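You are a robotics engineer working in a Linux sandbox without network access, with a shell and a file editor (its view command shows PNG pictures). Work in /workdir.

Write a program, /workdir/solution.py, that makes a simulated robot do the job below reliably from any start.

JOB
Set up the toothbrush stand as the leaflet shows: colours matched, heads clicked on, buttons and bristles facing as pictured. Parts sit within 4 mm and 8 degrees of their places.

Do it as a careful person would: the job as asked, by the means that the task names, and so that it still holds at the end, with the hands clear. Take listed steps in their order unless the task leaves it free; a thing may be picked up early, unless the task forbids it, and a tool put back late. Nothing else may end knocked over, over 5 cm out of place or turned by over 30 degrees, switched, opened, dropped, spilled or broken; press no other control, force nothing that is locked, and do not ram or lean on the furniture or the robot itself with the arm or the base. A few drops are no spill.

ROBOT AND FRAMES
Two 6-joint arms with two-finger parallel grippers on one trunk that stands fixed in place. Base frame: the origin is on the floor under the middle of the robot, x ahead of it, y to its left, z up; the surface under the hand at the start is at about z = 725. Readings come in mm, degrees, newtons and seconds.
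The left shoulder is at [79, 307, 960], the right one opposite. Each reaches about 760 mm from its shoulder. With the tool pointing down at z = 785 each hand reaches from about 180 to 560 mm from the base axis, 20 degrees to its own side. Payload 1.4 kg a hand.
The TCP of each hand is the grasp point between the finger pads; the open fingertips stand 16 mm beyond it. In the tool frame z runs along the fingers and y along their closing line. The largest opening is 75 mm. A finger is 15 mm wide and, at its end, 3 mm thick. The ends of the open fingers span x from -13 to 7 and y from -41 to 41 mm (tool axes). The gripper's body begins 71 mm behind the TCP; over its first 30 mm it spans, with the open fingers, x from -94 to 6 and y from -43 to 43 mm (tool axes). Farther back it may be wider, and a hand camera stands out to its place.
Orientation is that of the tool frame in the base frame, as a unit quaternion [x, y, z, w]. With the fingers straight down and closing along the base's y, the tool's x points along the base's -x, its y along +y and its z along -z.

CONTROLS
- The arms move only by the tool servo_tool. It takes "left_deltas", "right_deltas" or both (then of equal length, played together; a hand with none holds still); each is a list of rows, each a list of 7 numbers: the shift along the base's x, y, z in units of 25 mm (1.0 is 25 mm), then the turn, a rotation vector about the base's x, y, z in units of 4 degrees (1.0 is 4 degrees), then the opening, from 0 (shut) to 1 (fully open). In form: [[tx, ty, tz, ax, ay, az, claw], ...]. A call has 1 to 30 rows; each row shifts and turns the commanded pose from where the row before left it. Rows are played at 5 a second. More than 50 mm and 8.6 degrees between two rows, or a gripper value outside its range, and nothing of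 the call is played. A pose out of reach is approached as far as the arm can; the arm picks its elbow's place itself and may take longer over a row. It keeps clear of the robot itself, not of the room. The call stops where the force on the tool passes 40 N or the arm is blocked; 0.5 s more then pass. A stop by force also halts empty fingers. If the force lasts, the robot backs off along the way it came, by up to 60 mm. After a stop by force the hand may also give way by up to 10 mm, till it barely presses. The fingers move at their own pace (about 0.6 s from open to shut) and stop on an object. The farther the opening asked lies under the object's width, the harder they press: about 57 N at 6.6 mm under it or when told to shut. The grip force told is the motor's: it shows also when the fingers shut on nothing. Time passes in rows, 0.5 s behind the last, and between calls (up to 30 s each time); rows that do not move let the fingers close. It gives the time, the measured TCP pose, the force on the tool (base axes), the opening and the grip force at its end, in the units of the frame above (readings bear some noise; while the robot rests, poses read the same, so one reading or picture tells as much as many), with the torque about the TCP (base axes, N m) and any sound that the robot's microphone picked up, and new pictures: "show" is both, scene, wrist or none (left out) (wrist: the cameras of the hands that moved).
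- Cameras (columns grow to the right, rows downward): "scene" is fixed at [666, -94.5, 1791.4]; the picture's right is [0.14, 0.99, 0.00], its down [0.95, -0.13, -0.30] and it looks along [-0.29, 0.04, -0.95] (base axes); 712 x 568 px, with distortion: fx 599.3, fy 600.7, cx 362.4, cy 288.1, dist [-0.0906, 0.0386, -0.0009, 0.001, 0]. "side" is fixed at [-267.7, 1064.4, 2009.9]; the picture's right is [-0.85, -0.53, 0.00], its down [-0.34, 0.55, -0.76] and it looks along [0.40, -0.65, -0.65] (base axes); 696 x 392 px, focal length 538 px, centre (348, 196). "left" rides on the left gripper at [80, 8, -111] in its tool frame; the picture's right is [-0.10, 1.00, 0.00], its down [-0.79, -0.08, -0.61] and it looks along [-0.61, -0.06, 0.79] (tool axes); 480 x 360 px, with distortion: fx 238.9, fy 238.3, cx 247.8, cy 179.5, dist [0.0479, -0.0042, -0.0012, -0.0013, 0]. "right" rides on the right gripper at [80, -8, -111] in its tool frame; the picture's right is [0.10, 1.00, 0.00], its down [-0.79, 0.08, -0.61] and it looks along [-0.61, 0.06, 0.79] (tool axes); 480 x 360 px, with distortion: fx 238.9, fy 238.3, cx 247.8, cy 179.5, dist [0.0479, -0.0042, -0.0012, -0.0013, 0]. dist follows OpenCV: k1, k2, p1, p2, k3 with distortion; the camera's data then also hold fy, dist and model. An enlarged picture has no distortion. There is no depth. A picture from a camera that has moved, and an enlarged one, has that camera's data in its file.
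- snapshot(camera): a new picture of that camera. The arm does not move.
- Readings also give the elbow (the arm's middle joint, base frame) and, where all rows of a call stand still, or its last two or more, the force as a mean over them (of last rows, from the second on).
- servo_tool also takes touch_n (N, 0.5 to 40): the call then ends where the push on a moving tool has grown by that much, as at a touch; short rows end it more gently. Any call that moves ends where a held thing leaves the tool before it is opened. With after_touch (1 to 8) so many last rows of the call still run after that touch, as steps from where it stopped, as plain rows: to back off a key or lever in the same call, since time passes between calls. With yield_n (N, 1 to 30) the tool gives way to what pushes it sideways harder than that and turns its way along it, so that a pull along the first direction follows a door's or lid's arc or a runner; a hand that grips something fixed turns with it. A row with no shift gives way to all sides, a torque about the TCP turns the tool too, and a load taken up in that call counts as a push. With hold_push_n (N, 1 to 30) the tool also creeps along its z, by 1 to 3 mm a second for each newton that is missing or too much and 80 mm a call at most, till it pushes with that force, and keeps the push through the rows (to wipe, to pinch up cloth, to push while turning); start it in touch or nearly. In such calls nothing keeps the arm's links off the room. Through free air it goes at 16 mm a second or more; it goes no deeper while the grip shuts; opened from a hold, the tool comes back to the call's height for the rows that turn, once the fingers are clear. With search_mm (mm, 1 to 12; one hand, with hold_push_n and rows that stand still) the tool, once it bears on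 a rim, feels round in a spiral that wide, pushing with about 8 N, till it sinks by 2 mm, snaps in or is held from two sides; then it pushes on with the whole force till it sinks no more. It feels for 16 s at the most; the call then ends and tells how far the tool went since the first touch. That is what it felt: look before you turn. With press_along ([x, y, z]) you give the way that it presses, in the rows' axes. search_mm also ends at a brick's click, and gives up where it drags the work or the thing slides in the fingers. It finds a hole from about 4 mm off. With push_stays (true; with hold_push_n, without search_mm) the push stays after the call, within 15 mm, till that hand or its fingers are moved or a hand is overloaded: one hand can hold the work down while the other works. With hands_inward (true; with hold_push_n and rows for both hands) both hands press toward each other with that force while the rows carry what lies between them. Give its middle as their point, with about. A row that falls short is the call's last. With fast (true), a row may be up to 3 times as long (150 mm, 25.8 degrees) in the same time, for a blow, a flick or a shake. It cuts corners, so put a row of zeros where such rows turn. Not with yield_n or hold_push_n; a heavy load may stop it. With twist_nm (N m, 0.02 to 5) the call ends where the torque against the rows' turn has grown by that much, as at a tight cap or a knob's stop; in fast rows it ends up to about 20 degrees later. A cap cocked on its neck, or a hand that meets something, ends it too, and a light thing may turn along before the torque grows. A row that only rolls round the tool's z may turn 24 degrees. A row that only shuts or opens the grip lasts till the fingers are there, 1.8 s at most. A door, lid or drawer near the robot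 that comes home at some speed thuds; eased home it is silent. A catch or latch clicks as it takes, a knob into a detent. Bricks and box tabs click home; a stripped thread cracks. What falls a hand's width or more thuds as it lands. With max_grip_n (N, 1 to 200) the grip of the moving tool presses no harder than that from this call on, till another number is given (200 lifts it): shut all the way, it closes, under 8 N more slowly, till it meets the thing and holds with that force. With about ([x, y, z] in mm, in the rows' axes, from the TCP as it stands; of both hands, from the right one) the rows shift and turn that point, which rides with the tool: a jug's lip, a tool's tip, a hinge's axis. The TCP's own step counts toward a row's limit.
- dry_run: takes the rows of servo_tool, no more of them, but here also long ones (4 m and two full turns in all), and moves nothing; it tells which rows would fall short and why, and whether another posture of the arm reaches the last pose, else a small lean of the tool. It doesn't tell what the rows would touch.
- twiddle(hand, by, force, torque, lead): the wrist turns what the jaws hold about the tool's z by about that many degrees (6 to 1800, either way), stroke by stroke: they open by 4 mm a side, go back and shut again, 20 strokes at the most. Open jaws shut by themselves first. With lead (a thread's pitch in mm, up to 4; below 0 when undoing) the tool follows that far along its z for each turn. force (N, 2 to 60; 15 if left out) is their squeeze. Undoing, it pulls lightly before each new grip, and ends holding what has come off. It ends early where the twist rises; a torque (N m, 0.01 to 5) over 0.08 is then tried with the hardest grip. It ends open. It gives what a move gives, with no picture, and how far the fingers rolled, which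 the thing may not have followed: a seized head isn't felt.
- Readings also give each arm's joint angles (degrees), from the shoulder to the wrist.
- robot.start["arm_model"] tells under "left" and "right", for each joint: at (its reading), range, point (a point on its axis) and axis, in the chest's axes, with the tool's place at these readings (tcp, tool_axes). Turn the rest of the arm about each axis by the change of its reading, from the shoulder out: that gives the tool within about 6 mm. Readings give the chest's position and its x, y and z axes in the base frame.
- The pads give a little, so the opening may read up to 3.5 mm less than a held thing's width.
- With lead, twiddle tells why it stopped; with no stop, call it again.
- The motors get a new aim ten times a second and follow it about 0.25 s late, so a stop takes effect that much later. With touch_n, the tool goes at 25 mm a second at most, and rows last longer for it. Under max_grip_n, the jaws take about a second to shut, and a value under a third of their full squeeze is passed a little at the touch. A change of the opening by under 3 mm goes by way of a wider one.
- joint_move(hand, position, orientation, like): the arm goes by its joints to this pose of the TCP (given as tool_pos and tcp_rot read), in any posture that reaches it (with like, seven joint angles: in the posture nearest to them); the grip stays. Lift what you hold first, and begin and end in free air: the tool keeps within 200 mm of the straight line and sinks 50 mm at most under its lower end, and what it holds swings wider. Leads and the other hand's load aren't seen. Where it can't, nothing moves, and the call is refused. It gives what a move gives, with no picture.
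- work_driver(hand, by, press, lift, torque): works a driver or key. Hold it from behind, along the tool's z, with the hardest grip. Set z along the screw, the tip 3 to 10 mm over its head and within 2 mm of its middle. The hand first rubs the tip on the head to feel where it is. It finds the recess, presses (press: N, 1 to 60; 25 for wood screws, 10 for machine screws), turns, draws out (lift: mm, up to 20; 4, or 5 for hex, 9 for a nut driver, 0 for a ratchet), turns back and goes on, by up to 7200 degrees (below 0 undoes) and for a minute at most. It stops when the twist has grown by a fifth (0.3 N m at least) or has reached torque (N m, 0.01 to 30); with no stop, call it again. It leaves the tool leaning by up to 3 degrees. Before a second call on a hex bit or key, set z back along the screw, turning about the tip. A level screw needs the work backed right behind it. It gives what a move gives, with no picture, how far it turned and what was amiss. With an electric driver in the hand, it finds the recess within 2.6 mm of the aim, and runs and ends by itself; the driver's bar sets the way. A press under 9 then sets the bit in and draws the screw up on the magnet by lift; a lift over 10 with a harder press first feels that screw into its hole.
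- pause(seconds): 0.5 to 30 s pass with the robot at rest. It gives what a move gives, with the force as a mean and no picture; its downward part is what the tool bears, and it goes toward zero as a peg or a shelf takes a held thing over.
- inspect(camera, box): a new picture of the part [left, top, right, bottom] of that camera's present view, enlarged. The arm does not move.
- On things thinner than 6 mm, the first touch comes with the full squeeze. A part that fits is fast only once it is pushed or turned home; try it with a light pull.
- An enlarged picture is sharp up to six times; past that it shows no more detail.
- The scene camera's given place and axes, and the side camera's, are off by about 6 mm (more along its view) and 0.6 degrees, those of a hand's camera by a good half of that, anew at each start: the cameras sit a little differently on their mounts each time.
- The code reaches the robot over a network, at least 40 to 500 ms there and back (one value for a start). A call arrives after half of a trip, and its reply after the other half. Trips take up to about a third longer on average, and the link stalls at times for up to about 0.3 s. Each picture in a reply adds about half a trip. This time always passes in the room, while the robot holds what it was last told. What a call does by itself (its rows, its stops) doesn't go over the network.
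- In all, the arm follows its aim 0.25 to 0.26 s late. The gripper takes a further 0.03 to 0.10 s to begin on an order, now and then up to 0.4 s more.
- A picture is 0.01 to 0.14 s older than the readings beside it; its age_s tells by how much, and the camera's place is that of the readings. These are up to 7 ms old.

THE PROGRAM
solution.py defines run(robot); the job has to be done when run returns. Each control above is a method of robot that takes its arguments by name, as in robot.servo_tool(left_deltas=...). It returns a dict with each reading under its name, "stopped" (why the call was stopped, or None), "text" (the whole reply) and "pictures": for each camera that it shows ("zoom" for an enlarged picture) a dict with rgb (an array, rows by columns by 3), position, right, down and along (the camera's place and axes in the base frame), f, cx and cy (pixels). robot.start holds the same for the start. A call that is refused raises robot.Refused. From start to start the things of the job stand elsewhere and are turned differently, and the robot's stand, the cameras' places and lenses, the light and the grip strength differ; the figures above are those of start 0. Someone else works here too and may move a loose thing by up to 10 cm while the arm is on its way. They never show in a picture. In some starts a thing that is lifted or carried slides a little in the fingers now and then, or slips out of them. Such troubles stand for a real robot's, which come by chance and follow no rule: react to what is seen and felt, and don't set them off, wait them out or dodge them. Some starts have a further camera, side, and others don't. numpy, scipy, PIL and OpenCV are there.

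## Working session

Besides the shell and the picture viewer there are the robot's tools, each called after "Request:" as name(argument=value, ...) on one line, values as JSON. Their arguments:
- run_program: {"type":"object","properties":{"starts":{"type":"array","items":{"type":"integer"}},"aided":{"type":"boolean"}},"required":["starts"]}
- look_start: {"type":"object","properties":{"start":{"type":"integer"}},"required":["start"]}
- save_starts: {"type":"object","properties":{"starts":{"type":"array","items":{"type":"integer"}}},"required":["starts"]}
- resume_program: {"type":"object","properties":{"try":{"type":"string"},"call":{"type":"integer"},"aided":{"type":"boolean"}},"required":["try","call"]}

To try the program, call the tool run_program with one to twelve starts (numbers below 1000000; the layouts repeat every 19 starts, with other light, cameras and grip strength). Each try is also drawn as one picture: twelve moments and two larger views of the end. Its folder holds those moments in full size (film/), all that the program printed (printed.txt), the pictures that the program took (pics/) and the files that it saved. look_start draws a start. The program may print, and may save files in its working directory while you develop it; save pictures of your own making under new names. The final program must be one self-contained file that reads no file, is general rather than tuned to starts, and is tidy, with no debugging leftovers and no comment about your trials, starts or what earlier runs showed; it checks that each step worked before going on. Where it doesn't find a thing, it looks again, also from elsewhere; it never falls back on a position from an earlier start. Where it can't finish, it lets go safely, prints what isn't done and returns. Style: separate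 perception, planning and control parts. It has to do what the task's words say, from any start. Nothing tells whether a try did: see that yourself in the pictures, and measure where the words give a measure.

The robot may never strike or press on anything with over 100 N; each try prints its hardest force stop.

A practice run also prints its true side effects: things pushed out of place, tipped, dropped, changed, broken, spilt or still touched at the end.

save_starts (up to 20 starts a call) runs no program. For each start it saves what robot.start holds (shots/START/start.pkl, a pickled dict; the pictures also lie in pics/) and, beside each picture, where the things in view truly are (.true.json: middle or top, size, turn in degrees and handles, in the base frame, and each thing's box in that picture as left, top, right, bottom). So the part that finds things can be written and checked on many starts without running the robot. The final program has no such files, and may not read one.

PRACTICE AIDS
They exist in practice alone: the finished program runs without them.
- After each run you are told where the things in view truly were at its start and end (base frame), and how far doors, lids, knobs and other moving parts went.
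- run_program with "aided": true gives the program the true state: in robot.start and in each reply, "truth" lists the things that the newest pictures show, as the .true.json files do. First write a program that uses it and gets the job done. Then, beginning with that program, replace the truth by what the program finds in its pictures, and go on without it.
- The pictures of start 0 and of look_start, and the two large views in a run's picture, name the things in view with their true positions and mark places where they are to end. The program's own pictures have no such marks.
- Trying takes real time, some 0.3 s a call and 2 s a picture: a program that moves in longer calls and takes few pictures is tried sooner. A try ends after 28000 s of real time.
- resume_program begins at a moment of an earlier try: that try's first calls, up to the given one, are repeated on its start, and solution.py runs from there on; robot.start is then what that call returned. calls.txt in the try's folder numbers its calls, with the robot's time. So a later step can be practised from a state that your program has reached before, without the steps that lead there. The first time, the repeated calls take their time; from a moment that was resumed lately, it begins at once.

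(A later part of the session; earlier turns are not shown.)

Request:
run_program(starts=[0,1,2,3,4,5,6,7,8,9,13,14], aided=true)

```text
start 0: the program ran to its end; ended at 31 s after 9 calls; force stops 0; side effects: none; picture: runs/008_start0/film.png
truly, at the start (base frame, mm): toothbrush stand middle [377.0, -76.0, 755.0], turned -78.0 degrees; toothbrush handle middle [374.0, 147.0, 805.0], turned -100.0 degrees; marker ring middle [328.0, -414.0, 729.0], turned -177.0 degrees; toothbrush handle middle [396.0, 275.0, 805.0], turned -100.0 degrees; marker ring middle [310.0, -317.0, 729.0], turned 138.0 degrees; toothbrush handle middle [385.0, 211.0, 805.0], turned -100.0 degrees; marker ring middle [590.0, -397.0, 729.0], turned -113.0 degrees; toothpaste dispenser middle [517.0, 175.0, 783.0], turned -85.0 degrees; rinsing beaker middle [508.0, 14.0, 763.0], turned -155.0 degrees; brush head middle [440.0, -320.0, 768.0], turned -90.0 degrees; brush head middle [440.0, -370.0, 768.0], turned -90.0 degrees; brush head middle [440.0, -420.0, 768.0], turned -90.0 degrees; handle holder middle [385.0, 211.0, 735.0], turned -100.0 degrees; brush head rack middle [415.0, -370.0, 736.0], turned -90.0 degrees
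truly, at the end (base frame, mm): toothbrush stand middle [377.0, -76.0, 755.0], turned -78.0 degrees; toothbrush handle middle [374.0, 147.0, 805.0], turned -100.0 degrees; marker ring middle [328.0, -414.0, 729.0], turned -177.0 degrees; toothbrush handle middle [396.0, 275.0, 805.0], turned -100.0 degrees; marker ring middle [310.0, -317.0, 729.0], turned 138.0 degrees; toothbrush handle middle [385.0, 211.0, 805.0], turned -100.0 degrees; marker ring middle [590.0, -397.0, 729.0], turned -113.0 degrees; toothpaste dispenser middle [517.0, 175.0, 783.0], turned -85.0 degrees; rinsing beaker middle [508.0, 14.0, 763.0], turned -155.0 degrees; brush head middle [440.0, -320.0, 768.0], turned -90.0 degrees; brush head middle [440.0, -370.0, 768.0], turned -90.0 degrees; brush head middle [440.0, -420.0, 768.0], turned -90.0 degrees; handle holder middle [385.0, 211.0, 735.0], turned -100.0 degrees; brush head rack middle [415.0, -370.0, 736.0], turned -90.0 degrees
18:34:26
p0 None [] [array([-0.2,  0.5, -0.5]), array([ 0.8, -0.3,  0.3])]
p1 None [] [array([-2.1,  1.1, -0.9]), array([-0.2,  0. , -0.8])]
p2 None [] [array([-1.9, -0.6,  0.1]), array([ 0.2, -0. ,  0.3])]
p3 None [] [array([-2.2,  1.1,  0.3]), array([ 0.5,  0.1, -0.7])]
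p4 None [] [array([-0.9,  1.1, -0.8]), array([-1.3, -1.3, -0.5])]
p5 None [] [array([0.2, 0.4, 0.6]), array([-0.6,  1. ,  0.5])]
p6 None [] [array([-1.2, -1.4,  0.9]), array([-0.6, -0.4, -3.3])]
p7 None [] [array([ 0. , -0.6, -1.9]), array([ 0.9, -0.2, -1.1])]
p8 None [] [array([ 0.3, -0.7, -0.1]), array([-0.4, -0. , -1.5])]
18:35:05

start 1: the program ran to its end; ended at 27 s after 9 calls; force stops 0; side effects: none; picture: runs/008_start1/film.png
truly, at the start (base frame, mm): toothbrush stand middle [557.0, -4.0, 755.0], turned -109.0 degrees; toothbrush handle middle [332.0, 248.0, 805.0], turned -127.0 degrees; marker ring middle [420.0, -122.0, 729.0], turned -43.0 degrees; toothbrush handle middle [410.0, 353.0, 805.0], turned -127.0 degrees; marker ring middle [600.0, -245.0, 729.0], turned 29.0 degrees; toothbrush handle middle [371.0, 300.0, 805.0], turned -127.0 degrees; marker ring middle [556.0, -193.0, 729.0], turned -3.0 degrees; toothpaste dispenser middle [611.0, 235.0, 783.0], turned -98.0 degrees; rinsing beaker middle [253.0, -257.0, 763.0], turned 86.0 degrees; brush head middle [390.0, -220.0, 768.0], turned -90.0 degrees; brush head middle [390.0, -270.0, 768.0], turned -90.0 degrees; brush head middle [390.0, -320.0, 768.0], turned -90.0 degrees; handle holder middle [371.0, 300.0, 735.0], turned -127.0 degrees; brush head rack middle [365.0, -270.0, 736.0], turned -90.0 degrees
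truly, at the end (base frame, mm): toothbrush stand middle [557.0, -4.0, 755.0], turned -109.0 degrees; toothbrush handle middle [332.0, 248.0, 805.0], turned -127.0 degrees; marker ring middle [420.0, -122.0, 729.0], turned -43.0 degrees; toothbrush handle middle [410.0, 353.0, 805.0], turned -127.0 degrees; marker ring middle [600.0, -245.0, 729.0], turned 29.0 degrees; toothbrush handle middle [371.0, 300.0, 805.0], turned -127.0 degrees; marker ring middle [556.0, -193.0, 729.0], turned -3.0 degrees; toothpaste dispenser middle [611.0, 235.0, 783.0], turned -98.0 degrees; rinsing beaker middle [253.0, -257.0, 763.0], turned 86.0 degrees; brush head middle [390.0, -220.0, 768.0], turned -90.0 degrees; brush head middle [390.0, -270.0, 768.0], turned -90.0 degrees; brush head middle [390.0, -320.0, 768.0], turned -90.0 degrees; handle holder middle [371.0, 300.0, 735.0], turned -127.0 degrees; brush head rack middle [365.0, -270.0, 736.0], turned -90.0 degrees
18:34:27
p0 None [] [array([ 1.6,  0.2, -0.4]), array([ 0.9, -1.1, -0.9])]
p1 None [] [array([-2.1,  1.3, -1. ]), array([-0.5,  0.4,  0.6])]
p2 None [] [array([ 1.2, -3.8, -1. ]), array([ 1.2, -1.1,  0.4])]
p3 None [] [array([-0.8, -1.5,  1.4]), array([-1.5, -0.8, -1.5])]
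p4 None [] [array([-1.4, -0.8,  0.7]), array([-0.5, -2.3, -1. ])]
p5 None [] [array([ 0.7, -0.2, -0.4]), array([0.4, 1.3, 1. ])]
p6 None [] [array([ 0.1, -2.7,  1.5]), array([ 0.3, -0.1, -2.7])]
p7 None [] [array([-1.7, -1.9, -1.2]), array([ 3.6,  1.3, -2.3])]
p8 None [] [array([ 0.1, -2.6,  0.7]), array([ 0. , -1.8, -1.4])]
18:35:02

start 2: the program ran to its end; ended at 27 s after 9 calls; force stops 0; side effects: none; picture: runs/008_start2/film.png
truly, at the start (base frame, mm): toothbrush stand middle [457.0, 118.0, 755.0], turned -171.0 degrees; toothbrush handle middle [321.0, 254.0, 805.0], turned -113.0 degrees; marker ring middle [383.0, -42.0, 729.0], turned 95.0 degrees; toothbrush handle middle [371.0, 374.0, 805.0], turned -113.0 degrees; marker ring middle [494.0, -379.0, 729.0], turned -23.0 degrees; toothbrush handle middle [346.0, 314.0, 805.0], turned -113.0 degrees; marker ring middle [542.0, -265.0, 729.0], turned -176.0 degrees; toothpaste dispenser middle [541.0, 254.0, 783.0], turned -72.0 degrees; rinsing beaker middle [542.0, -75.0, 763.0], turned -144.0 degrees; brush head middle [427.0, -190.0, 768.0], turned -62.0 degrees; brush head middle [450.0, -234.0, 768.0], turned -62.0 degrees; brush head middle [474.0, -278.0, 768.0], turned -62.0 degrees; handle holder middle [346.0, 314.0, 735.0], turned -113.0 degrees; brush head rack middle [428.0, -246.0, 736.0], turned -62.0 degrees
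truly, at the end (base frame, mm): toothbrush stand middle [457.0, 118.0, 755.0], turned -171.0 degrees; toothbrush handle middle [321.0, 254.0, 805.0], turned -113.0 degrees; marker ring middle [383.0, -42.0, 729.0], turned 95.0 degrees; toothbrush handle middle [371.0, 374.0, 805.0], turned -113.0 degrees; marker ring middle [494.0, -379.0, 729.0], turned -23.0 degrees; toothbrush handle middle [346.0, 314.0, 805.0], turned -113.0 degrees; marker ring middle [542.0, -265.0, 729.0], turned -176.0 degrees; toothpaste dispenser middle [541.0, 254.0, 783.0], turned -72.0 degrees; rinsing beaker middle [542.0, -75.0, 763.0], turned -144.0 degrees; brush head middle [427.0, -190.0, 768.0], turned -62.0 degrees; brush head middle [450.0, -234.0, 768.0], turned -62.0 degrees; brush head middle [474.0, -278.0, 768.0], turned -62.0 degrees; handle holder middle [346.0, 314.0, 735.0], turned -113.0 degrees; brush head rack middle [428.0, -246.0, 736.0], turned -62.0 degrees
18:34:49
p0 None [] [array([-1.3, -0.3, -1.5]), array([ 0.4,  0.5, -0.8])]
p1 None [] [array([-0.8,  1. ,  0.1]), array([-1.1,  1. ,  1.1])]
p2 None [] [array([-0.5, -2.6, -0.9]), array([-1.4, -0.6,  2.5])]
p3 None [] [array([ 1. , -0.6, -1.2]), array([-1.9,  0.9,  0.6])]
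p4 None [] [array([-1.4, -1.1, -3.1]), array([-1.2, -1.8,  1.2])]
p5 None [] [array([1.2, 2. , 1.2]), array([-1.2,  1.2,  0.7])]
p6 None [] [array([ 0.8, -1.6,  2.2]), array([-0.9, -1.1, -4.2])]
p7 None [] [array([-0.4, -0.7, -1.9]), array([-0.9, -0.1, -1.5])]
p8 None [] [array([ 1.2, -1.5,  1.8]), array([-0.9,  0.1, -0.8])]
18:35:23

start 3: the program ran to its end; ended at 28 s after 9 calls; force stops 0; side effects: none; picture: runs/008_start3/film.png
truly, at the start (base frame, mm): toothbrush stand middle [503.0, -71.0, 755.0], turned -28.0 degrees; toothbrush handle middle [341.0, 108.0, 805.0], turned -76.0 degrees; marker ring middle [260.0, 28.0, 729.0], turned -34.0 degrees; toothbrush handle middle [310.0, 234.0, 805.0], turned -76.0 degrees; marker ring middle [286.0, -18.0, 729.0], turned 77.0 degrees; toothbrush handle middle [326.0, 171.0, 805.0], turned -76.0 degrees; marker ring middle [472.0, -239.0, 729.0], turned -39.0 degrees; toothpaste dispenser middle [511.0, 199.0, 783.0], turned -59.0 degrees; rinsing beaker middle [441.0, -389.0, 763.0], turned -13.0 degrees; brush head middle [313.0, -226.0, 768.0], turned -66.0 degrees; brush head middle [334.0, -271.0, 768.0], turned -66.0 degrees; brush head middle [355.0, -317.0, 768.0], turned -66.0 degrees; brush head rack middle [311.0, -282.0, 736.0], turned -66.0 degrees; handle holder middle [326.0, 171.0, 735.0], turned -76.0 degrees
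truly, at the end (base frame, mm): toothbrush stand middle [503.0, -71.0, 755.0], turned -28.0 degrees; toothbrush handle middle [341.0, 108.0, 805.0], turned -76.0 degrees; marker ring middle [260.0, 28.0, 729.0], turned -34.0 degrees; toothbrush handle middle [310.0, 234.0, 805.0], turned -76.0 degrees; marker ring middle [286.0, -18.0, 729.0], turned 77.0 degrees; toothbrush handle middle [326.0, 171.0, 805.0], turned -76.0 degrees; marker ring middle [472.0, -239.0, 729.0], turned -39.0 degrees; toothpaste dispenser middle [511.0, 199.0, 783.0], turned -59.0 degrees; rinsing beaker middle [441.0, -389.0, 763.0], turned -13.0 degrees; brush head middle [313.0, -226.0, 768.0], turned -66.0 degrees; brush head middle [334.0, -271.0, 768.0], turned -66.0 degrees; brush head middle [355.0, -317.0, 768.0], turned -66.0 degrees; handle holder middle [326.0, 171.0, 735.0], turned -76.0 degrees; brush head rack middle [311.0, -282.0, 736.0], turned -66.0 degrees
18:34:48
p0 None [] [array([-0.5, -0.3,  1.1]), array([ 0. , -0.3, -0.1])]
p1 None [] [array([-1.2,  0.7, -0.8]), array([-0.3, -0.6, -0.7])]
p2 None [] [array([-0.7, -3.1,  0.5]), array([ 0. , -1. , -0.6])]
p3 None [] [array([-0.5,  0. ,  0.1]), array([-3.7,  0.4, -1.3])]
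p4 None [] [array([-0.5, -1.8, -2.5]), array([-1.1, -0.7,  0.2])]
p5 None [] [array([ 0.6, -1.4,  1.3]), array([-0.9,  0.6,  0.4])]
p6 None [] [array([ 0.1, -0.6,  0.3]), array([-2.3, -0.5, -3.5])]
p7 None [] [array([-1.3, -0.2, -1.3]), array([ 0.1,  0.7, -1.7])]
p8 None [] [array([ 1.7, -2.8,  0.7]), array([-1.6, -1.5, -1.1])]
18:35:21

start 4: the program ran to its end; ended at 29 s after 9 calls; force stops 0; side effects: none; picture: runs/008_start4/film.png
truly, at the start (base frame, mm): toothbrush stand middle [555.0, 45.0, 755.0], turned -144.0 degrees; toothbrush handle middle [453.0, 236.0, 805.0], turned -65.0 degrees; marker ring middle [377.0, -146.0, 729.0], turned 164.0 degrees; toothbrush handle middle [398.0, 353.0, 805.0], turned -65.0 degrees; marker ring middle [666.0, -141.0, 729.0], turned 109.0 degrees; toothbrush handle middle [425.0, 294.0, 805.0], turned -65.0 degrees; marker ring middle [372.0, 70.0, 729.0], turned -68.0 degrees; toothpaste dispenser middle [595.0, 256.0, 783.0], turned -64.0 degrees; rinsing beaker middle [468.0, -356.0, 763.0], turned -6.0 degrees; brush head middle [524.0, -144.0, 768.0], turned -60.0 degrees; brush head middle [549.0, -187.0, 768.0], turned -60.0 degrees; brush head middle [573.0, -230.0, 768.0], turned -60.0 degrees; handle holder middle [425.0, 294.0, 735.0], turned -65.0 degrees; brush head rack middle [527.0, -199.0, 736.0], turned -60.0 degrees
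truly, at the end (base frame, mm): toothbrush stand middle [555.0, 45.0, 755.0], turned -144.0 degrees; toothbrush handle middle [453.0, 236.0, 805.0], turned -65.0 degrees; marker ring middle [377.0, -146.0, 729.0], turned 164.0 degrees; toothbrush handle middle [398.0, 353.0, 805.0], turned -65.0 degrees; marker ring middle [666.0, -141.0, 729.0], turned 109.0 degrees; toothbrush handle middle [425.0, 294.0, 805.0], turned -65.0 degrees; marker ring middle [372.0, 70.0, 729.0], turned -68.0 degrees; toothpaste dispenser middle [595.0, 256.0, 783.0], turned -64.0 degrees; rinsing beaker middle [468.0, -356.0, 763.0], turned -6.0 degrees; brush head middle [524.0, -144.0, 768.0], turned -60.0 degrees; brush head middle [549.0, -187.0, 768.0], turned -60.0 degrees; brush head middle [573.0, -230.0, 768.0], turned -60.0 degrees; handle holder middle [425.0, 294.0, 735.0], turned -65.0 degrees; brush head rack middle [527.0, -199.0, 736.0], turned -60.0 degrees
18:34:28
p0 None [] [array([ 0.9, -0.7, -0.3]), array([ 1. ,  0.3, -1.2])]
p1 None [] [array([-0.8,  0.8,  0.4]), array([-0.7,  0.1,  0.3])]
p2 None [] [array([-2. , -1.4,  0.6]), array([ 1.1, -0.1,  0.4])]
p3 None [] [array([-0.2, -1.5,  1.4]), array([-0.9, -0.8,  0.6])]
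p4 None [] [array([-1.9,  1.3,  0. ]), array([ 0.7, -1.8,  3.3])]
p5 None [] [array([-1.7,  0.4,  0.6]), array([-1.6,  1.2,  0.3])]
p6 None [] [array([-0.8, -0.5,  0.3]), array([-1.3,  0.8, -3.9])]
p7 None [] [array([-1.1, -1.6, -1.7]), array([ 0.4,  1.1, -0.4])]
p8 None [] [array([ 1.6, -1.2,  1. ]), array([ 0.8,  1.4, -0.9])]
18:35:05

start 5: the program ran to its end; ended at 26 s after 9 calls; force stops 0; side effects: none; picture: runs/008_start5/film.png
truly, at the start (base frame, mm): toothbrush stand middle [647.0, 9.0, 755.0], turned 82.0 degrees; toothbrush handle middle [476.0, 262.0, 805.0], turned -85.0 degrees; marker ring middle [396.0, -353.0, 729.0], turned 82.0 degrees; toothbrush handle middle [465.0, 392.0, 805.0], turned -85.0 degrees; marker ring middle [500.0, -168.0, 737.0], turned 7.0 degrees; toothbrush handle middle [471.0, 327.0, 805.0], turned -85.0 degrees; marker ring middle [627.0, -357.0, 729.0], turned -150.0 degrees; toothpaste dispenser middle [497.0, 116.0, 783.0], turned -100.0 degrees; rinsing beaker middle [492.0, -10.0, 763.0], turned 58.0 degrees; brush head middle [531.0, -191.0, 768.0], turned -108.0 degrees; brush head middle [516.0, -239.0, 768.0], turned -108.0 degrees; brush head middle [500.0, -286.0, 768.0], turned -108.0 degrees; brush head rack middle [492.0, -231.0, 736.0], turned -108.0 degrees; handle holder middle [471.0, 327.0, 735.0], turned -85.0 degrees
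truly, at the end (base frame, mm): toothbrush stand middle [647.0, 9.0, 755.0], turned 82.0 degrees; toothbrush handle middle [476.0, 262.0, 805.0], turned -85.0 degrees; marker ring middle [396.0, -353.0, 729.0], turned 82.0 degrees; toothbrush handle middle [465.0, 392.0, 805.0], turned -85.0 degrees; marker ring middle [500.0, -168.0, 737.0], turned 7.0 degrees; toothbrush handle middle [471.0, 327.0, 805.0], turned -85.0 degrees; marker ring middle [627.0, -357.0, 729.0], turned -150.0 degrees; toothpaste dispenser middle [497.0, 116.0, 783.0], turned -100.0 degrees; rinsing beaker middle [492.0, -10.0, 763.0], turned 58.0 degrees; brush head middle [531.0, -191.0, 768.0], turned -108.0 degrees; brush head middle [516.0, -239.0, 768.0], turned -108.0 degrees; brush head middle [500.0, -286.0, 768.0], turned -108.0 degrees; handle holder middle [471.0, 327.0, 735.0], turned -85.0 degrees; brush head rack middle [492.0, -231.0, 736.0], turned -108.0 degrees
18:33:59
p0 None [] [array([-2.3, -2.4, -1.1]), array([-0.6, -1.6,  1.8])]
p1 None [] [array([-1. ,  1.3, -0.3]), array([-0.6, -0.2,  0. ])]
p2 None [] [array([-1.7, -3.5,  1.3]), array([-1.2,  2. ,  1.6])]
p3 None [] [array([-0.5,  1.1,  0. ]), array([-1.6, -0.6, -4.6])]
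p4 None [] [array([-3.7,  0.7, -3. ]), array([-1.4, -1.9,  0.2])]
p5 None [] [array([-1.1, -2. ,  0.6]), array([-1.4,  0.8,  1.8])]
p6 None [] [array([ 0.2, -3.4,  0.7]), array([ 0.1,  2.9, -2.4])]
p7 None [] [array([-1.6, -1.6, -2.4]), array([-0.1,  0.8,  2. ])]
p8 None [] [array([-2.3,  1.4,  0.7]), array([-0.2,  0.2, -1.1])]
18:34:34

start 6: the program ran to its end; ended at 26 s after 9 calls; force stops 0; side effects: none; picture: runs/008_start6/film.png
truly, at the start (base frame, mm): toothbrush stand middle [466.0, -72.0, 755.0], turned -88.0 degrees; toothbrush handle middle [321.0, 147.0, 805.0], turned -125.0 degrees; marker ring middle [401.0, -273.0, 729.0], turned -118.0 degrees; toothbrush handle middle [395.0, 254.0, 805.0], turned -125.0 degrees; marker ring middle [376.0, -52.0, 729.0], turned -46.0 degrees; toothbrush handle middle [358.0, 200.0, 805.0], turned -125.0 degrees; marker ring middle [229.0, -366.0, 737.0], turned 147.0 degrees; toothpaste dispenser middle [500.0, 224.0, 783.0], turned -102.0 degrees; rinsing beaker middle [517.0, -418.0, 763.0], turned -109.0 degrees; brush head middle [316.0, -285.0, 768.0], turned -103.0 degrees; brush head middle [305.0, -334.0, 768.0], turned -103.0 degrees; brush head middle [293.0, -383.0, 768.0], turned -103.0 degrees; brush head rack middle [280.0, -328.0, 736.0], turned -103.0 degrees; handle holder middle [358.0, 200.0, 735.0], turned -125.0 degrees; leaflet middle [686.0, 18.0, 858.0], turned -85.0 degrees
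truly, at the end (base frame, mm): toothbrush stand middle [466.0, -72.0, 755.0], turned -88.0 degrees; toothbrush handle middle [321.0, 147.0, 805.0], turned -125.0 degrees; marker ring middle [401.0, -273.0, 729.0], turned -118.0 degrees; toothbrush handle middle [395.0, 254.0, 805.0], turned -125.0 degrees; marker ring middle [376.0, -52.0, 729.0], turned -46.0 degrees; toothbrush handle middle [358.0, 200.0, 805.0], turned -125.0 degrees; marker ring middle [229.0, -366.0, 737.0], turned 147.0 degrees; toothpaste dispenser middle [500.0, 224.0, 783.0], turned -102.0 degrees; rinsing beaker middle [517.0, -418.0, 763.0], turned -109.0 degrees; brush head middle [316.0, -285.0, 768.0], turned -103.0 degrees; brush head middle [305.0, -334.0, 768.0], turned -103.0 degrees; brush head middle [293.0, -383.0, 768.0], turned -103.0 degrees; handle holder middle [358.0, 200.0, 735.0], turned -125.0 degrees; brush head rack middle [280.0, -328.0, 736.0], turned -103.0 degrees
18:34:04
p0 None [] [array([-0.3,  1.5, -1.6]), array([-0.1,  0.1,  0.2])]
p1 None [] [array([-1.2,  0.3, -1.6]), array([-0.2,  0.1,  0. ])]
p2 None [] [array([-1.1, -2.3, -0.3]), array([ 1. , -0.9, -1. ])]
p3 None [] [array([ 0. , -2.2, -0.3]), array([-1.9, -1. , -1.3])]
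p4 None [] [array([-1.2, -0.6, -1.3]), array([ 1.4, -3. ,  0.4])]
p5 None [] [array([0.9, 1.6, 0.2]), array([ 0.3,  0.4, -0.7])]
p6 None [] [array([ 2.9, -2.8,  0.8]), array([ 1.2, -0.4, -3.5])]
p7 None [] [array([-1.1, -0.7, -4.1]), array([ 0.4,  1.2, -1.7])]
p8 None [] [array([-0.2, -1.5,  2.2]), array([-0.4, -0.4, -1.2])]
18:34:40

start 7: the program ran to its end; ended at 29 s after 9 calls; force stops 0; side effects: none; picture: runs/008_start7/film.png
truly, at the start (base frame, mm): toothbrush stand middle [548.0, -15.0, 755.0], turned -13.0 degrees; toothbrush handle middle [520.0, 228.0, 805.0], turned -64.0 degrees; marker ring middle [542.0, -360.0, 729.0], turned 139.0 degrees; toothbrush handle middle [463.0, 345.0, 805.0], turned -64.0 degrees; marker ring middle [348.0, -273.0, 729.0], turned 151.0 degrees; toothbrush handle middle [491.0, 286.0, 805.0], turned -64.0 degrees; marker ring middle [332.0, -407.0, 729.0], turned 139.0 degrees; toothpaste dispenser middle [556.0, 143.0, 783.0], turned -124.0 degrees; rinsing beaker middle [637.0, -245.0, 763.0], turned -31.0 degrees; brush head middle [497.0, -152.0, 768.0], turned -75.0 degrees; brush head middle [510.0, -200.0, 768.0], turned -75.0 degrees; brush head middle [522.0, -248.0, 768.0], turned -75.0 degrees; brush head rack middle [485.0, -206.0, 736.0], turned -75.0 degrees; handle holder middle [491.0, 286.0, 735.0], turned -64.0 degrees
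truly, at the end (base frame, mm): toothbrush stand middle [548.0, -15.0, 755.0], turned -13.0 degrees; toothbrush handle middle [520.0, 228.0, 805.0], turned -64.0 degrees; marker ring middle [542.0, -360.0, 729.0], turned 139.0 degrees; toothbrush handle middle [463.0, 345.0, 805.0], turned -64.0 degrees; marker ring middle [348.0, -273.0, 729.0], turned 151.0 degrees; toothbrush handle middle [491.0, 286.0, 805.0], turned -64.0 degrees; marker ring middle [332.0, -407.0, 729.0], turned 139.0 degrees; toothpaste dispenser middle [556.0, 143.0, 783.0], turned -124.0 degrees; rinsing beaker middle [637.0, -245.0, 763.0], turned -31.0 degrees; brush head middle [497.0, -152.0, 768.0], turned -75.0 degrees; brush head middle [510.0, -200.0, 768.0], turned -75.0 degrees; brush head middle [522.0, -248.0, 768.0], turned -75.0 degrees; handle holder middle [491.0, 286.0, 735.0], turned -64.0 degrees; brush head rack middle [485.0, -206.0, 736.0], turned -75.0 degrees
18:34:04
p0 None [] [array([ 1.4, -0.8, -0.1]), array([ 0. ,  0.3, -0.5])]
p1 None [] [array([-1.8,  1.1,  0.6]), array([-0.8,  0.2,  0.2])]
p2 None [] [array([-1.1, -2.1,  0.5]), array([ 0.3, -0. ,  1.4])]
p3 None [] [array([-0.9,  0.6,  0.2]), array([-0.6, -0.3, -1. ])]
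p4 None [] [array([-1.1,  0.7, -0.9]), array([-1. , -2.3, -1.8])]
p5 None [] [array([-2.8, -0.5,  0.6]), array([-1.6,  0.7,  1. ])]
p6 None [] [array([ 0.5, -2.5,  1.4]), array([-0.3,  0.1, -2.6])]
p7 None [] [array([ 0.2,  0.2, -1. ]), array([ 1.3, -0.2,  1.1])]
p8 None [] [array([ 0.2, -1.3, -0.3]), array([-0.4, -0.7, -1. ])]
18:34:41

start 8: the program ran to its end; ended at 26 s after 9 calls; force stops 0; side effects: none; picture: runs/008_start8/film.png
truly, at the start (base frame, mm): toothbrush stand middle [593.0, -84.0, 755.0], turned 18.0 degrees; toothbrush handle middle [408.0, 120.0, 805.0], turned -116.0 degrees; marker ring middle [379.0, -220.0, 729.0], turned -170.0 degrees; toothbrush handle middle [465.0, 237.0, 805.0], turned -116.0 degrees; marker ring middle [718.0, -294.0, 729.0], turned 53.0 degrees; toothbrush handle middle [436.0, 178.0, 805.0], turned -116.0 degrees; marker ring middle [369.0, -14.0, 729.0], turned 100.0 degrees; toothpaste dispenser middle [623.0, 185.0, 783.0], turned -85.0 degrees; rinsing beaker middle [678.0, -233.0, 763.0], turned -4.0 degrees; brush head middle [565.0, -268.0, 768.0], turned -97.0 degrees; brush head middle [559.0, -318.0, 768.0], turned -97.0 degrees; brush head middle [552.0, -367.0, 768.0], turned -97.0 degrees; handle holder middle [436.0, 178.0, 735.0], turned -116.0 degrees; brush head rack middle [534.0, -314.0, 736.0], turned -97.0 degrees
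truly, at the end (base frame, mm): toothbrush stand middle [593.0, -84.0, 755.0], turned 18.0 degrees; toothbrush handle middle [408.0, 120.0, 805.0], turned -116.0 degrees; marker ring middle [379.0, -220.0, 729.0], turned -170.0 degrees; toothbrush handle middle [465.0, 237.0, 805.0], turned -116.0 degrees; marker ring middle [718.0, -294.0, 729.0], turned 53.0 degrees; toothbrush handle middle [436.0, 178.0, 805.0], turned -116.0 degrees; marker ring middle [369.0, -14.0, 729.0], turned 100.0 degrees; toothpaste dispenser middle [623.0, 185.0, 783.0], turned -85.0 degrees; rinsing beaker middle [678.0, -233.0, 763.0], turned -4.0 degrees; brush head middle [565.0, -268.0, 768.0], turned -97.0 degrees; brush head middle [559.0, -318.0, 768.0], turned -97.0 degrees; brush head middle [552.0, -367.0, 768.0], turned -97.0 degrees; handle holder middle [436.0, 178.0, 735.0], turned -116.0 degrees; brush head rack middle [534.0, -314.0, 736.0], turned -97.0 degrees
18:34:23
p0 None [] [array([-0.5,  0.8, -0.8]), array([ 0.7, -0.7,  0.2])]
p1 None [] [array([-1.8,  0.8, -1. ]), array([-1. , -0.1,  0.5])]
p2 None [] [array([-1.4, -1.5,  0.1]), array([-0.5, -0.2,  1.3])]
p3 None [] [array([-1.3, -0.9,  0.2]), array([-1.2,  0.1, -2.1])]
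p4 None [] [array([-2., -0., -1.]), array([-1.2, -1.1,  0.9])]
p5 None [] [array([-0.7,  0.4,  0.4]), array([-0.7,  0.1,  1.5])]
p6 None [] [array([-0.1, -1.1,  0.7]), array([-0.3, -1.4, -3. ])]
p7 None [] [array([-0.3, -0.6, -2.1]), array([ 1.7,  0.1, -0.4])]
p8 None [] [array([ 1.4, -2.2, -1. ]), array([-0.8, -1. , -1.3])]
18:34:59

start 9: the program ran to its end; ended at 32 s after 9 calls; force stops 0; side effects: none; picture: runs/008_start9/film.png
truly, at the start (base frame, mm): toothbrush stand middle [698.0, 47.0, 755.0], turned -101.0 degrees; toothbrush handle middle [559.0, 162.0, 805.0], turned -61.0 degrees; marker ring middle [508.0, -98.0, 729.0], turned -161.0 degrees; toothbrush handle middle [496.0, 276.0, 805.0], turned -61.0 degrees; marker ring middle [669.0, -311.0, 729.0], turned -106.0 degrees; toothbrush handle middle [527.0, 219.0, 805.0], turned -61.0 degrees; marker ring middle [379.0, 22.0, 729.0], turned -122.0 degrees; toothpaste dispenser middle [696.0, 262.0, 783.0], turned -69.0 degrees; rinsing beaker middle [493.0, 25.0, 763.0], turned 131.0 degrees; brush head middle [519.0, -196.0, 768.0], turned -108.0 degrees; brush head middle [503.0, -244.0, 768.0], turned -108.0 degrees; brush head middle [487.0, -291.0, 768.0], turned -108.0 degrees; brush head rack middle [479.0, -236.0, 736.0], turned -108.0 degrees; handle holder middle [527.0, 219.0, 735.0], turned -61.0 degrees
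truly, at the end (base frame, mm): toothbrush stand middle [698.0, 47.0, 755.0], turned -101.0 degrees; toothbrush handle middle [559.0, 162.0, 805.0], turned -61.0 degrees; marker ring middle [508.0, -98.0, 729.0], turned -161.0 degrees; toothbrush handle middle [496.0, 276.0, 805.0], turned -61.0 degrees; marker ring middle [669.0, -311.0, 729.0], turned -106.0 degrees; toothbrush handle middle [527.0, 219.0, 805.0], turned -61.0 degrees; marker ring middle [379.0, 22.0, 729.0], turned -122.0 degrees; toothpaste dispenser middle [696.0, 262.0, 783.0], turned -69.0 degrees; rinsing beaker middle [493.0, 25.0, 763.0], turned 131.0 degrees; brush head middle [519.0, -196.0, 768.0], turned -108.0 degrees; brush head middle [503.0, -244.0, 768.0], turned -108.0 degrees; brush head middle [487.0, -291.0, 768.0], turned -108.0 degrees; brush head rack middle [479.0, -236.0, 736.0], turned -108.0 degrees; handle holder middle [527.0, 219.0, 735.0], turned -61.0 degrees
18:34:47
p0 None [] [array([ 1.6,  1.8, -1.8]), array([ 0.3,  0.3, -1.3])]
p1 None [] [array([-1. ,  1.6, -0.5]), array([-0.4,  0.7,  0.1])]
p2 None [] [array([-1.4, -1.1,  0.8]), array([ 0.9, -0.5,  2.8])]
p3 None [] [array([-1.7,  0.5,  1.9]), array([ 1.4, -1.4, -1.8])]
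p4 None [] [array([ 1.5,  1.5, -1. ]), array([ 1. , -0.2, -0.9])]
p5 None [] [array([-0.5,  0.1,  0.9]), array([-1.7, -0.8,  3. ])]
p6 None [] [array([-0.4, -1.4, -0.2]), array([-1.8,  0.1, -0.7])]
p7 None [] [array([-0.5, -0.4,  0.9]), array([6. , 0.5, 0.4])]
p8 None [] [array([ 2.3, -1.7,  5.7]), array([-0.2, -0.5, -1.5])]
18:35:21

start 13: the program ran to its end; ended at 31 s after 9 calls; force stops 0; side effects: none; picture: runs/008_start13/film.png
truly, at the start (base frame, mm): toothbrush stand middle [584.0, 122.0, 755.0], turned 122.0 degrees; toothbrush handle middle [339.0, 269.0, 805.0], turned -106.0 degrees; marker ring middle [353.0, 7.0, 729.0], turned 84.0 degrees; toothbrush handle middle [375.0, 394.0, 805.0], turned -106.0 degrees; marker ring middle [696.0, -97.0, 729.0], turned -164.0 degrees; toothbrush handle middle [357.0, 331.0, 805.0], turned -106.0 degrees; marker ring middle [418.0, -195.0, 737.0], turned 57.0 degrees; toothpaste dispenser middle [509.0, 415.0, 783.0], turned -127.0 degrees; rinsing beaker middle [402.0, 159.0, 763.0], turned -72.0 degrees; brush head middle [487.0, -115.0, 768.0], turned -94.0 degrees; brush head middle [483.0, -165.0, 768.0], turned -94.0 degrees; brush head middle [479.0, -215.0, 768.0], turned -94.0 degrees; handle holder middle [357.0, 331.0, 735.0], turned -106.0 degrees; brush head rack middle [458.0, -163.0, 736.0], turned -94.0 degrees
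truly, at the end (base frame, mm): toothbrush stand middle [584.0, 122.0, 755.0], turned 122.0 degrees; toothbrush handle middle [339.0, 269.0, 805.0], turned -106.0 degrees; marker ring middle [353.0, 7.0, 729.0], turned 84.0 degrees; toothbrush handle middle [375.0, 394.0, 805.0], turned -106.0 degrees; marker ring middle [696.0, -97.0, 729.0], turned -164.0 degrees; toothbrush handle middle [357.0, 331.0, 805.0], turned -106.0 degrees; marker ring middle [418.0, -195.0, 737.0], turned 57.0 degrees; toothpaste dispenser middle [509.0, 415.0, 783.0], turned -127.0 degrees; rinsing beaker middle [402.0, 159.0, 763.0], turned -72.0 degrees; brush head middle [487.0, -115.0, 768.0], turned -94.0 degrees; brush head middle [483.0, -165.0, 768.0], turned -94.0 degrees; brush head middle [479.0, -215.0, 768.0], turned -94.0 degrees; handle holder middle [357.0, 331.0, 735.0], turned -106.0 degrees; brush head rack middle [458.0, -163.0, 736.0], turned -94.0 degrees
18:34:03
p0 None [] [array([1. , 0.8, 1. ]), array([1.8, 1.2, 1.2])]
p1 None [] [array([-1.3,  1.5, -1.9]), array([-0.1, -1.7, -1. ])]
p2 None [] [array([-0.7, -0.8, -2. ]), array([-0.4,  0.1,  0.4])]
p3 None [] [array([-0.9,  0.9,  2.1]), array([-2.2,  0.1, -0.6])]
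p4 None [] [array([-0.9,  2.7, -0.9]), array([ 0.4,  1.3, -0.5])]
p5 None [] [array([ 0.2, -0.3,  0.3]), array([-0.5,  0.9,  1.4])]
p6 None [] [array([-1.8, -0.6,  0.7]), array([ 0.4,  0.5, -2.6])]
p7 None [] [array([-0.2, -0.2, -0.9]), array([ 1.6, -0.2,  0.2])]
p8 None [] [array([ 2.7, -3.7,  1.2]), array([ 2. , -0.3, -1. ])]
18:34:40

start 14: the program ran to its end; ended at 28 s after 9 calls; force stops 0; side effects: none; picture: runs/008_start14/film.png
truly, at the start (base frame, mm): toothbrush stand middle [603.0, 3.0, 755.0], turned 15.0 degrees; toothbrush handle middle [432.0, 196.0, 805.0], turned -95.0 degrees; marker ring middle [525.0, -407.0, 729.0], turned -18.0 degrees; toothbrush handle middle [443.0, 325.0, 805.0], turned -95.0 degrees; marker ring middle [768.0, -346.0, 729.0], turned 80.0 degrees; toothbrush handle middle [437.0, 261.0, 805.0], turned -95.0 degrees; marker ring middle [556.0, -366.0, 729.0], turned 102.0 degrees; toothpaste dispenser middle [564.0, 234.0, 783.0], turned -67.0 degrees; rinsing beaker middle [642.0, -213.0, 763.0], turned -41.0 degrees; brush head middle [474.0, -181.0, 768.0], turned -74.0 degrees; brush head middle [488.0, -229.0, 768.0], turned -74.0 degrees; brush head middle [502.0, -277.0, 768.0], turned -74.0 degrees; handle holder middle [437.0, 261.0, 735.0], turned -95.0 degrees; brush head rack middle [464.0, -236.0, 736.0], turned -74.0 degrees
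truly, at the end (base frame, mm): toothbrush stand middle [603.0, 3.0, 755.0], turned 15.0 degrees; toothbrush handle middle [432.0, 196.0, 805.0], turned -95.0 degrees; toothbrush handle middle [443.0, 325.0, 805.0], turned -95.0 degrees; marker ring middle [768.0, -346.0, 729.0], turned 80.0 degrees; toothbrush handle middle [437.0, 261.0, 805.0], turned -95.0 degrees; marker ring middle [556.0, -366.0, 729.0], turned 102.0 degrees; toothpaste dispenser middle [564.0, 234.0, 783.0], turned -67.0 degrees; rinsing beaker middle [642.0, -213.0, 763.0], turned -41.0 degrees; brush head middle [474.0, -181.0, 768.0], turned -74.0 degrees; brush head middle [488.0, -229.0, 768.0], turned -74.0 degrees; brush head middle [502.0, -277.0, 768.0], turned -74.0 degrees; handle holder middle [437.0, 261.0, 735.0], turned -95.0 degrees; brush head rack middle [464.0, -236.0, 736.0], turned -74.0 degrees
18:34:47
p0 None [] [array([ 0.8,  2.2, -1.9]), array([-0.5,  0.4, -0.1])]
p1 None [] [array([-1.1,  0.5, -0.6]), array([-0.4,  0.2, -0.1])]
p2 None [] [array([-0.9, -1.2,  0.6]), array([ 0.3, -1.2, -0.4])]
p3 None [] [array([-0.3, -1.2,  0.7]), array([ 0.2, -1.3, -0.9])]
p4 None [] [array([-2. , -0.3, -3. ]), array([-0.3, -1.3,  1.7])]
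p5 None [] [array([-0.1, -0.1,  2. ]), array([-0.8,  1.1,  1.5])]
p6 None [] [array([ 0.3, -0.4,  1.1]), array([ 0.3, -0.8, -3.1])]
p7 None [] [array([-1. , -0.2, -2.1]), array([ 0.5,  0.1, -1.2])]
p8 None [] [array([-0.3, -0.3,  0.4]), array([-1.6, -0.3, -1.3])]
18:35:20
```

```bash
cd /workdir; for r in runs/007*; do echo $r $(head -1 $r/printed.txt) $(tail -1 $r/printed.txt); done
```

```text
runs/007*head: cannot open 'runs/007*/printed.txt' for reading: No such file or directory
tail: cannot open 'runs/007*/printed.txt' for reading: No such file or directory
```

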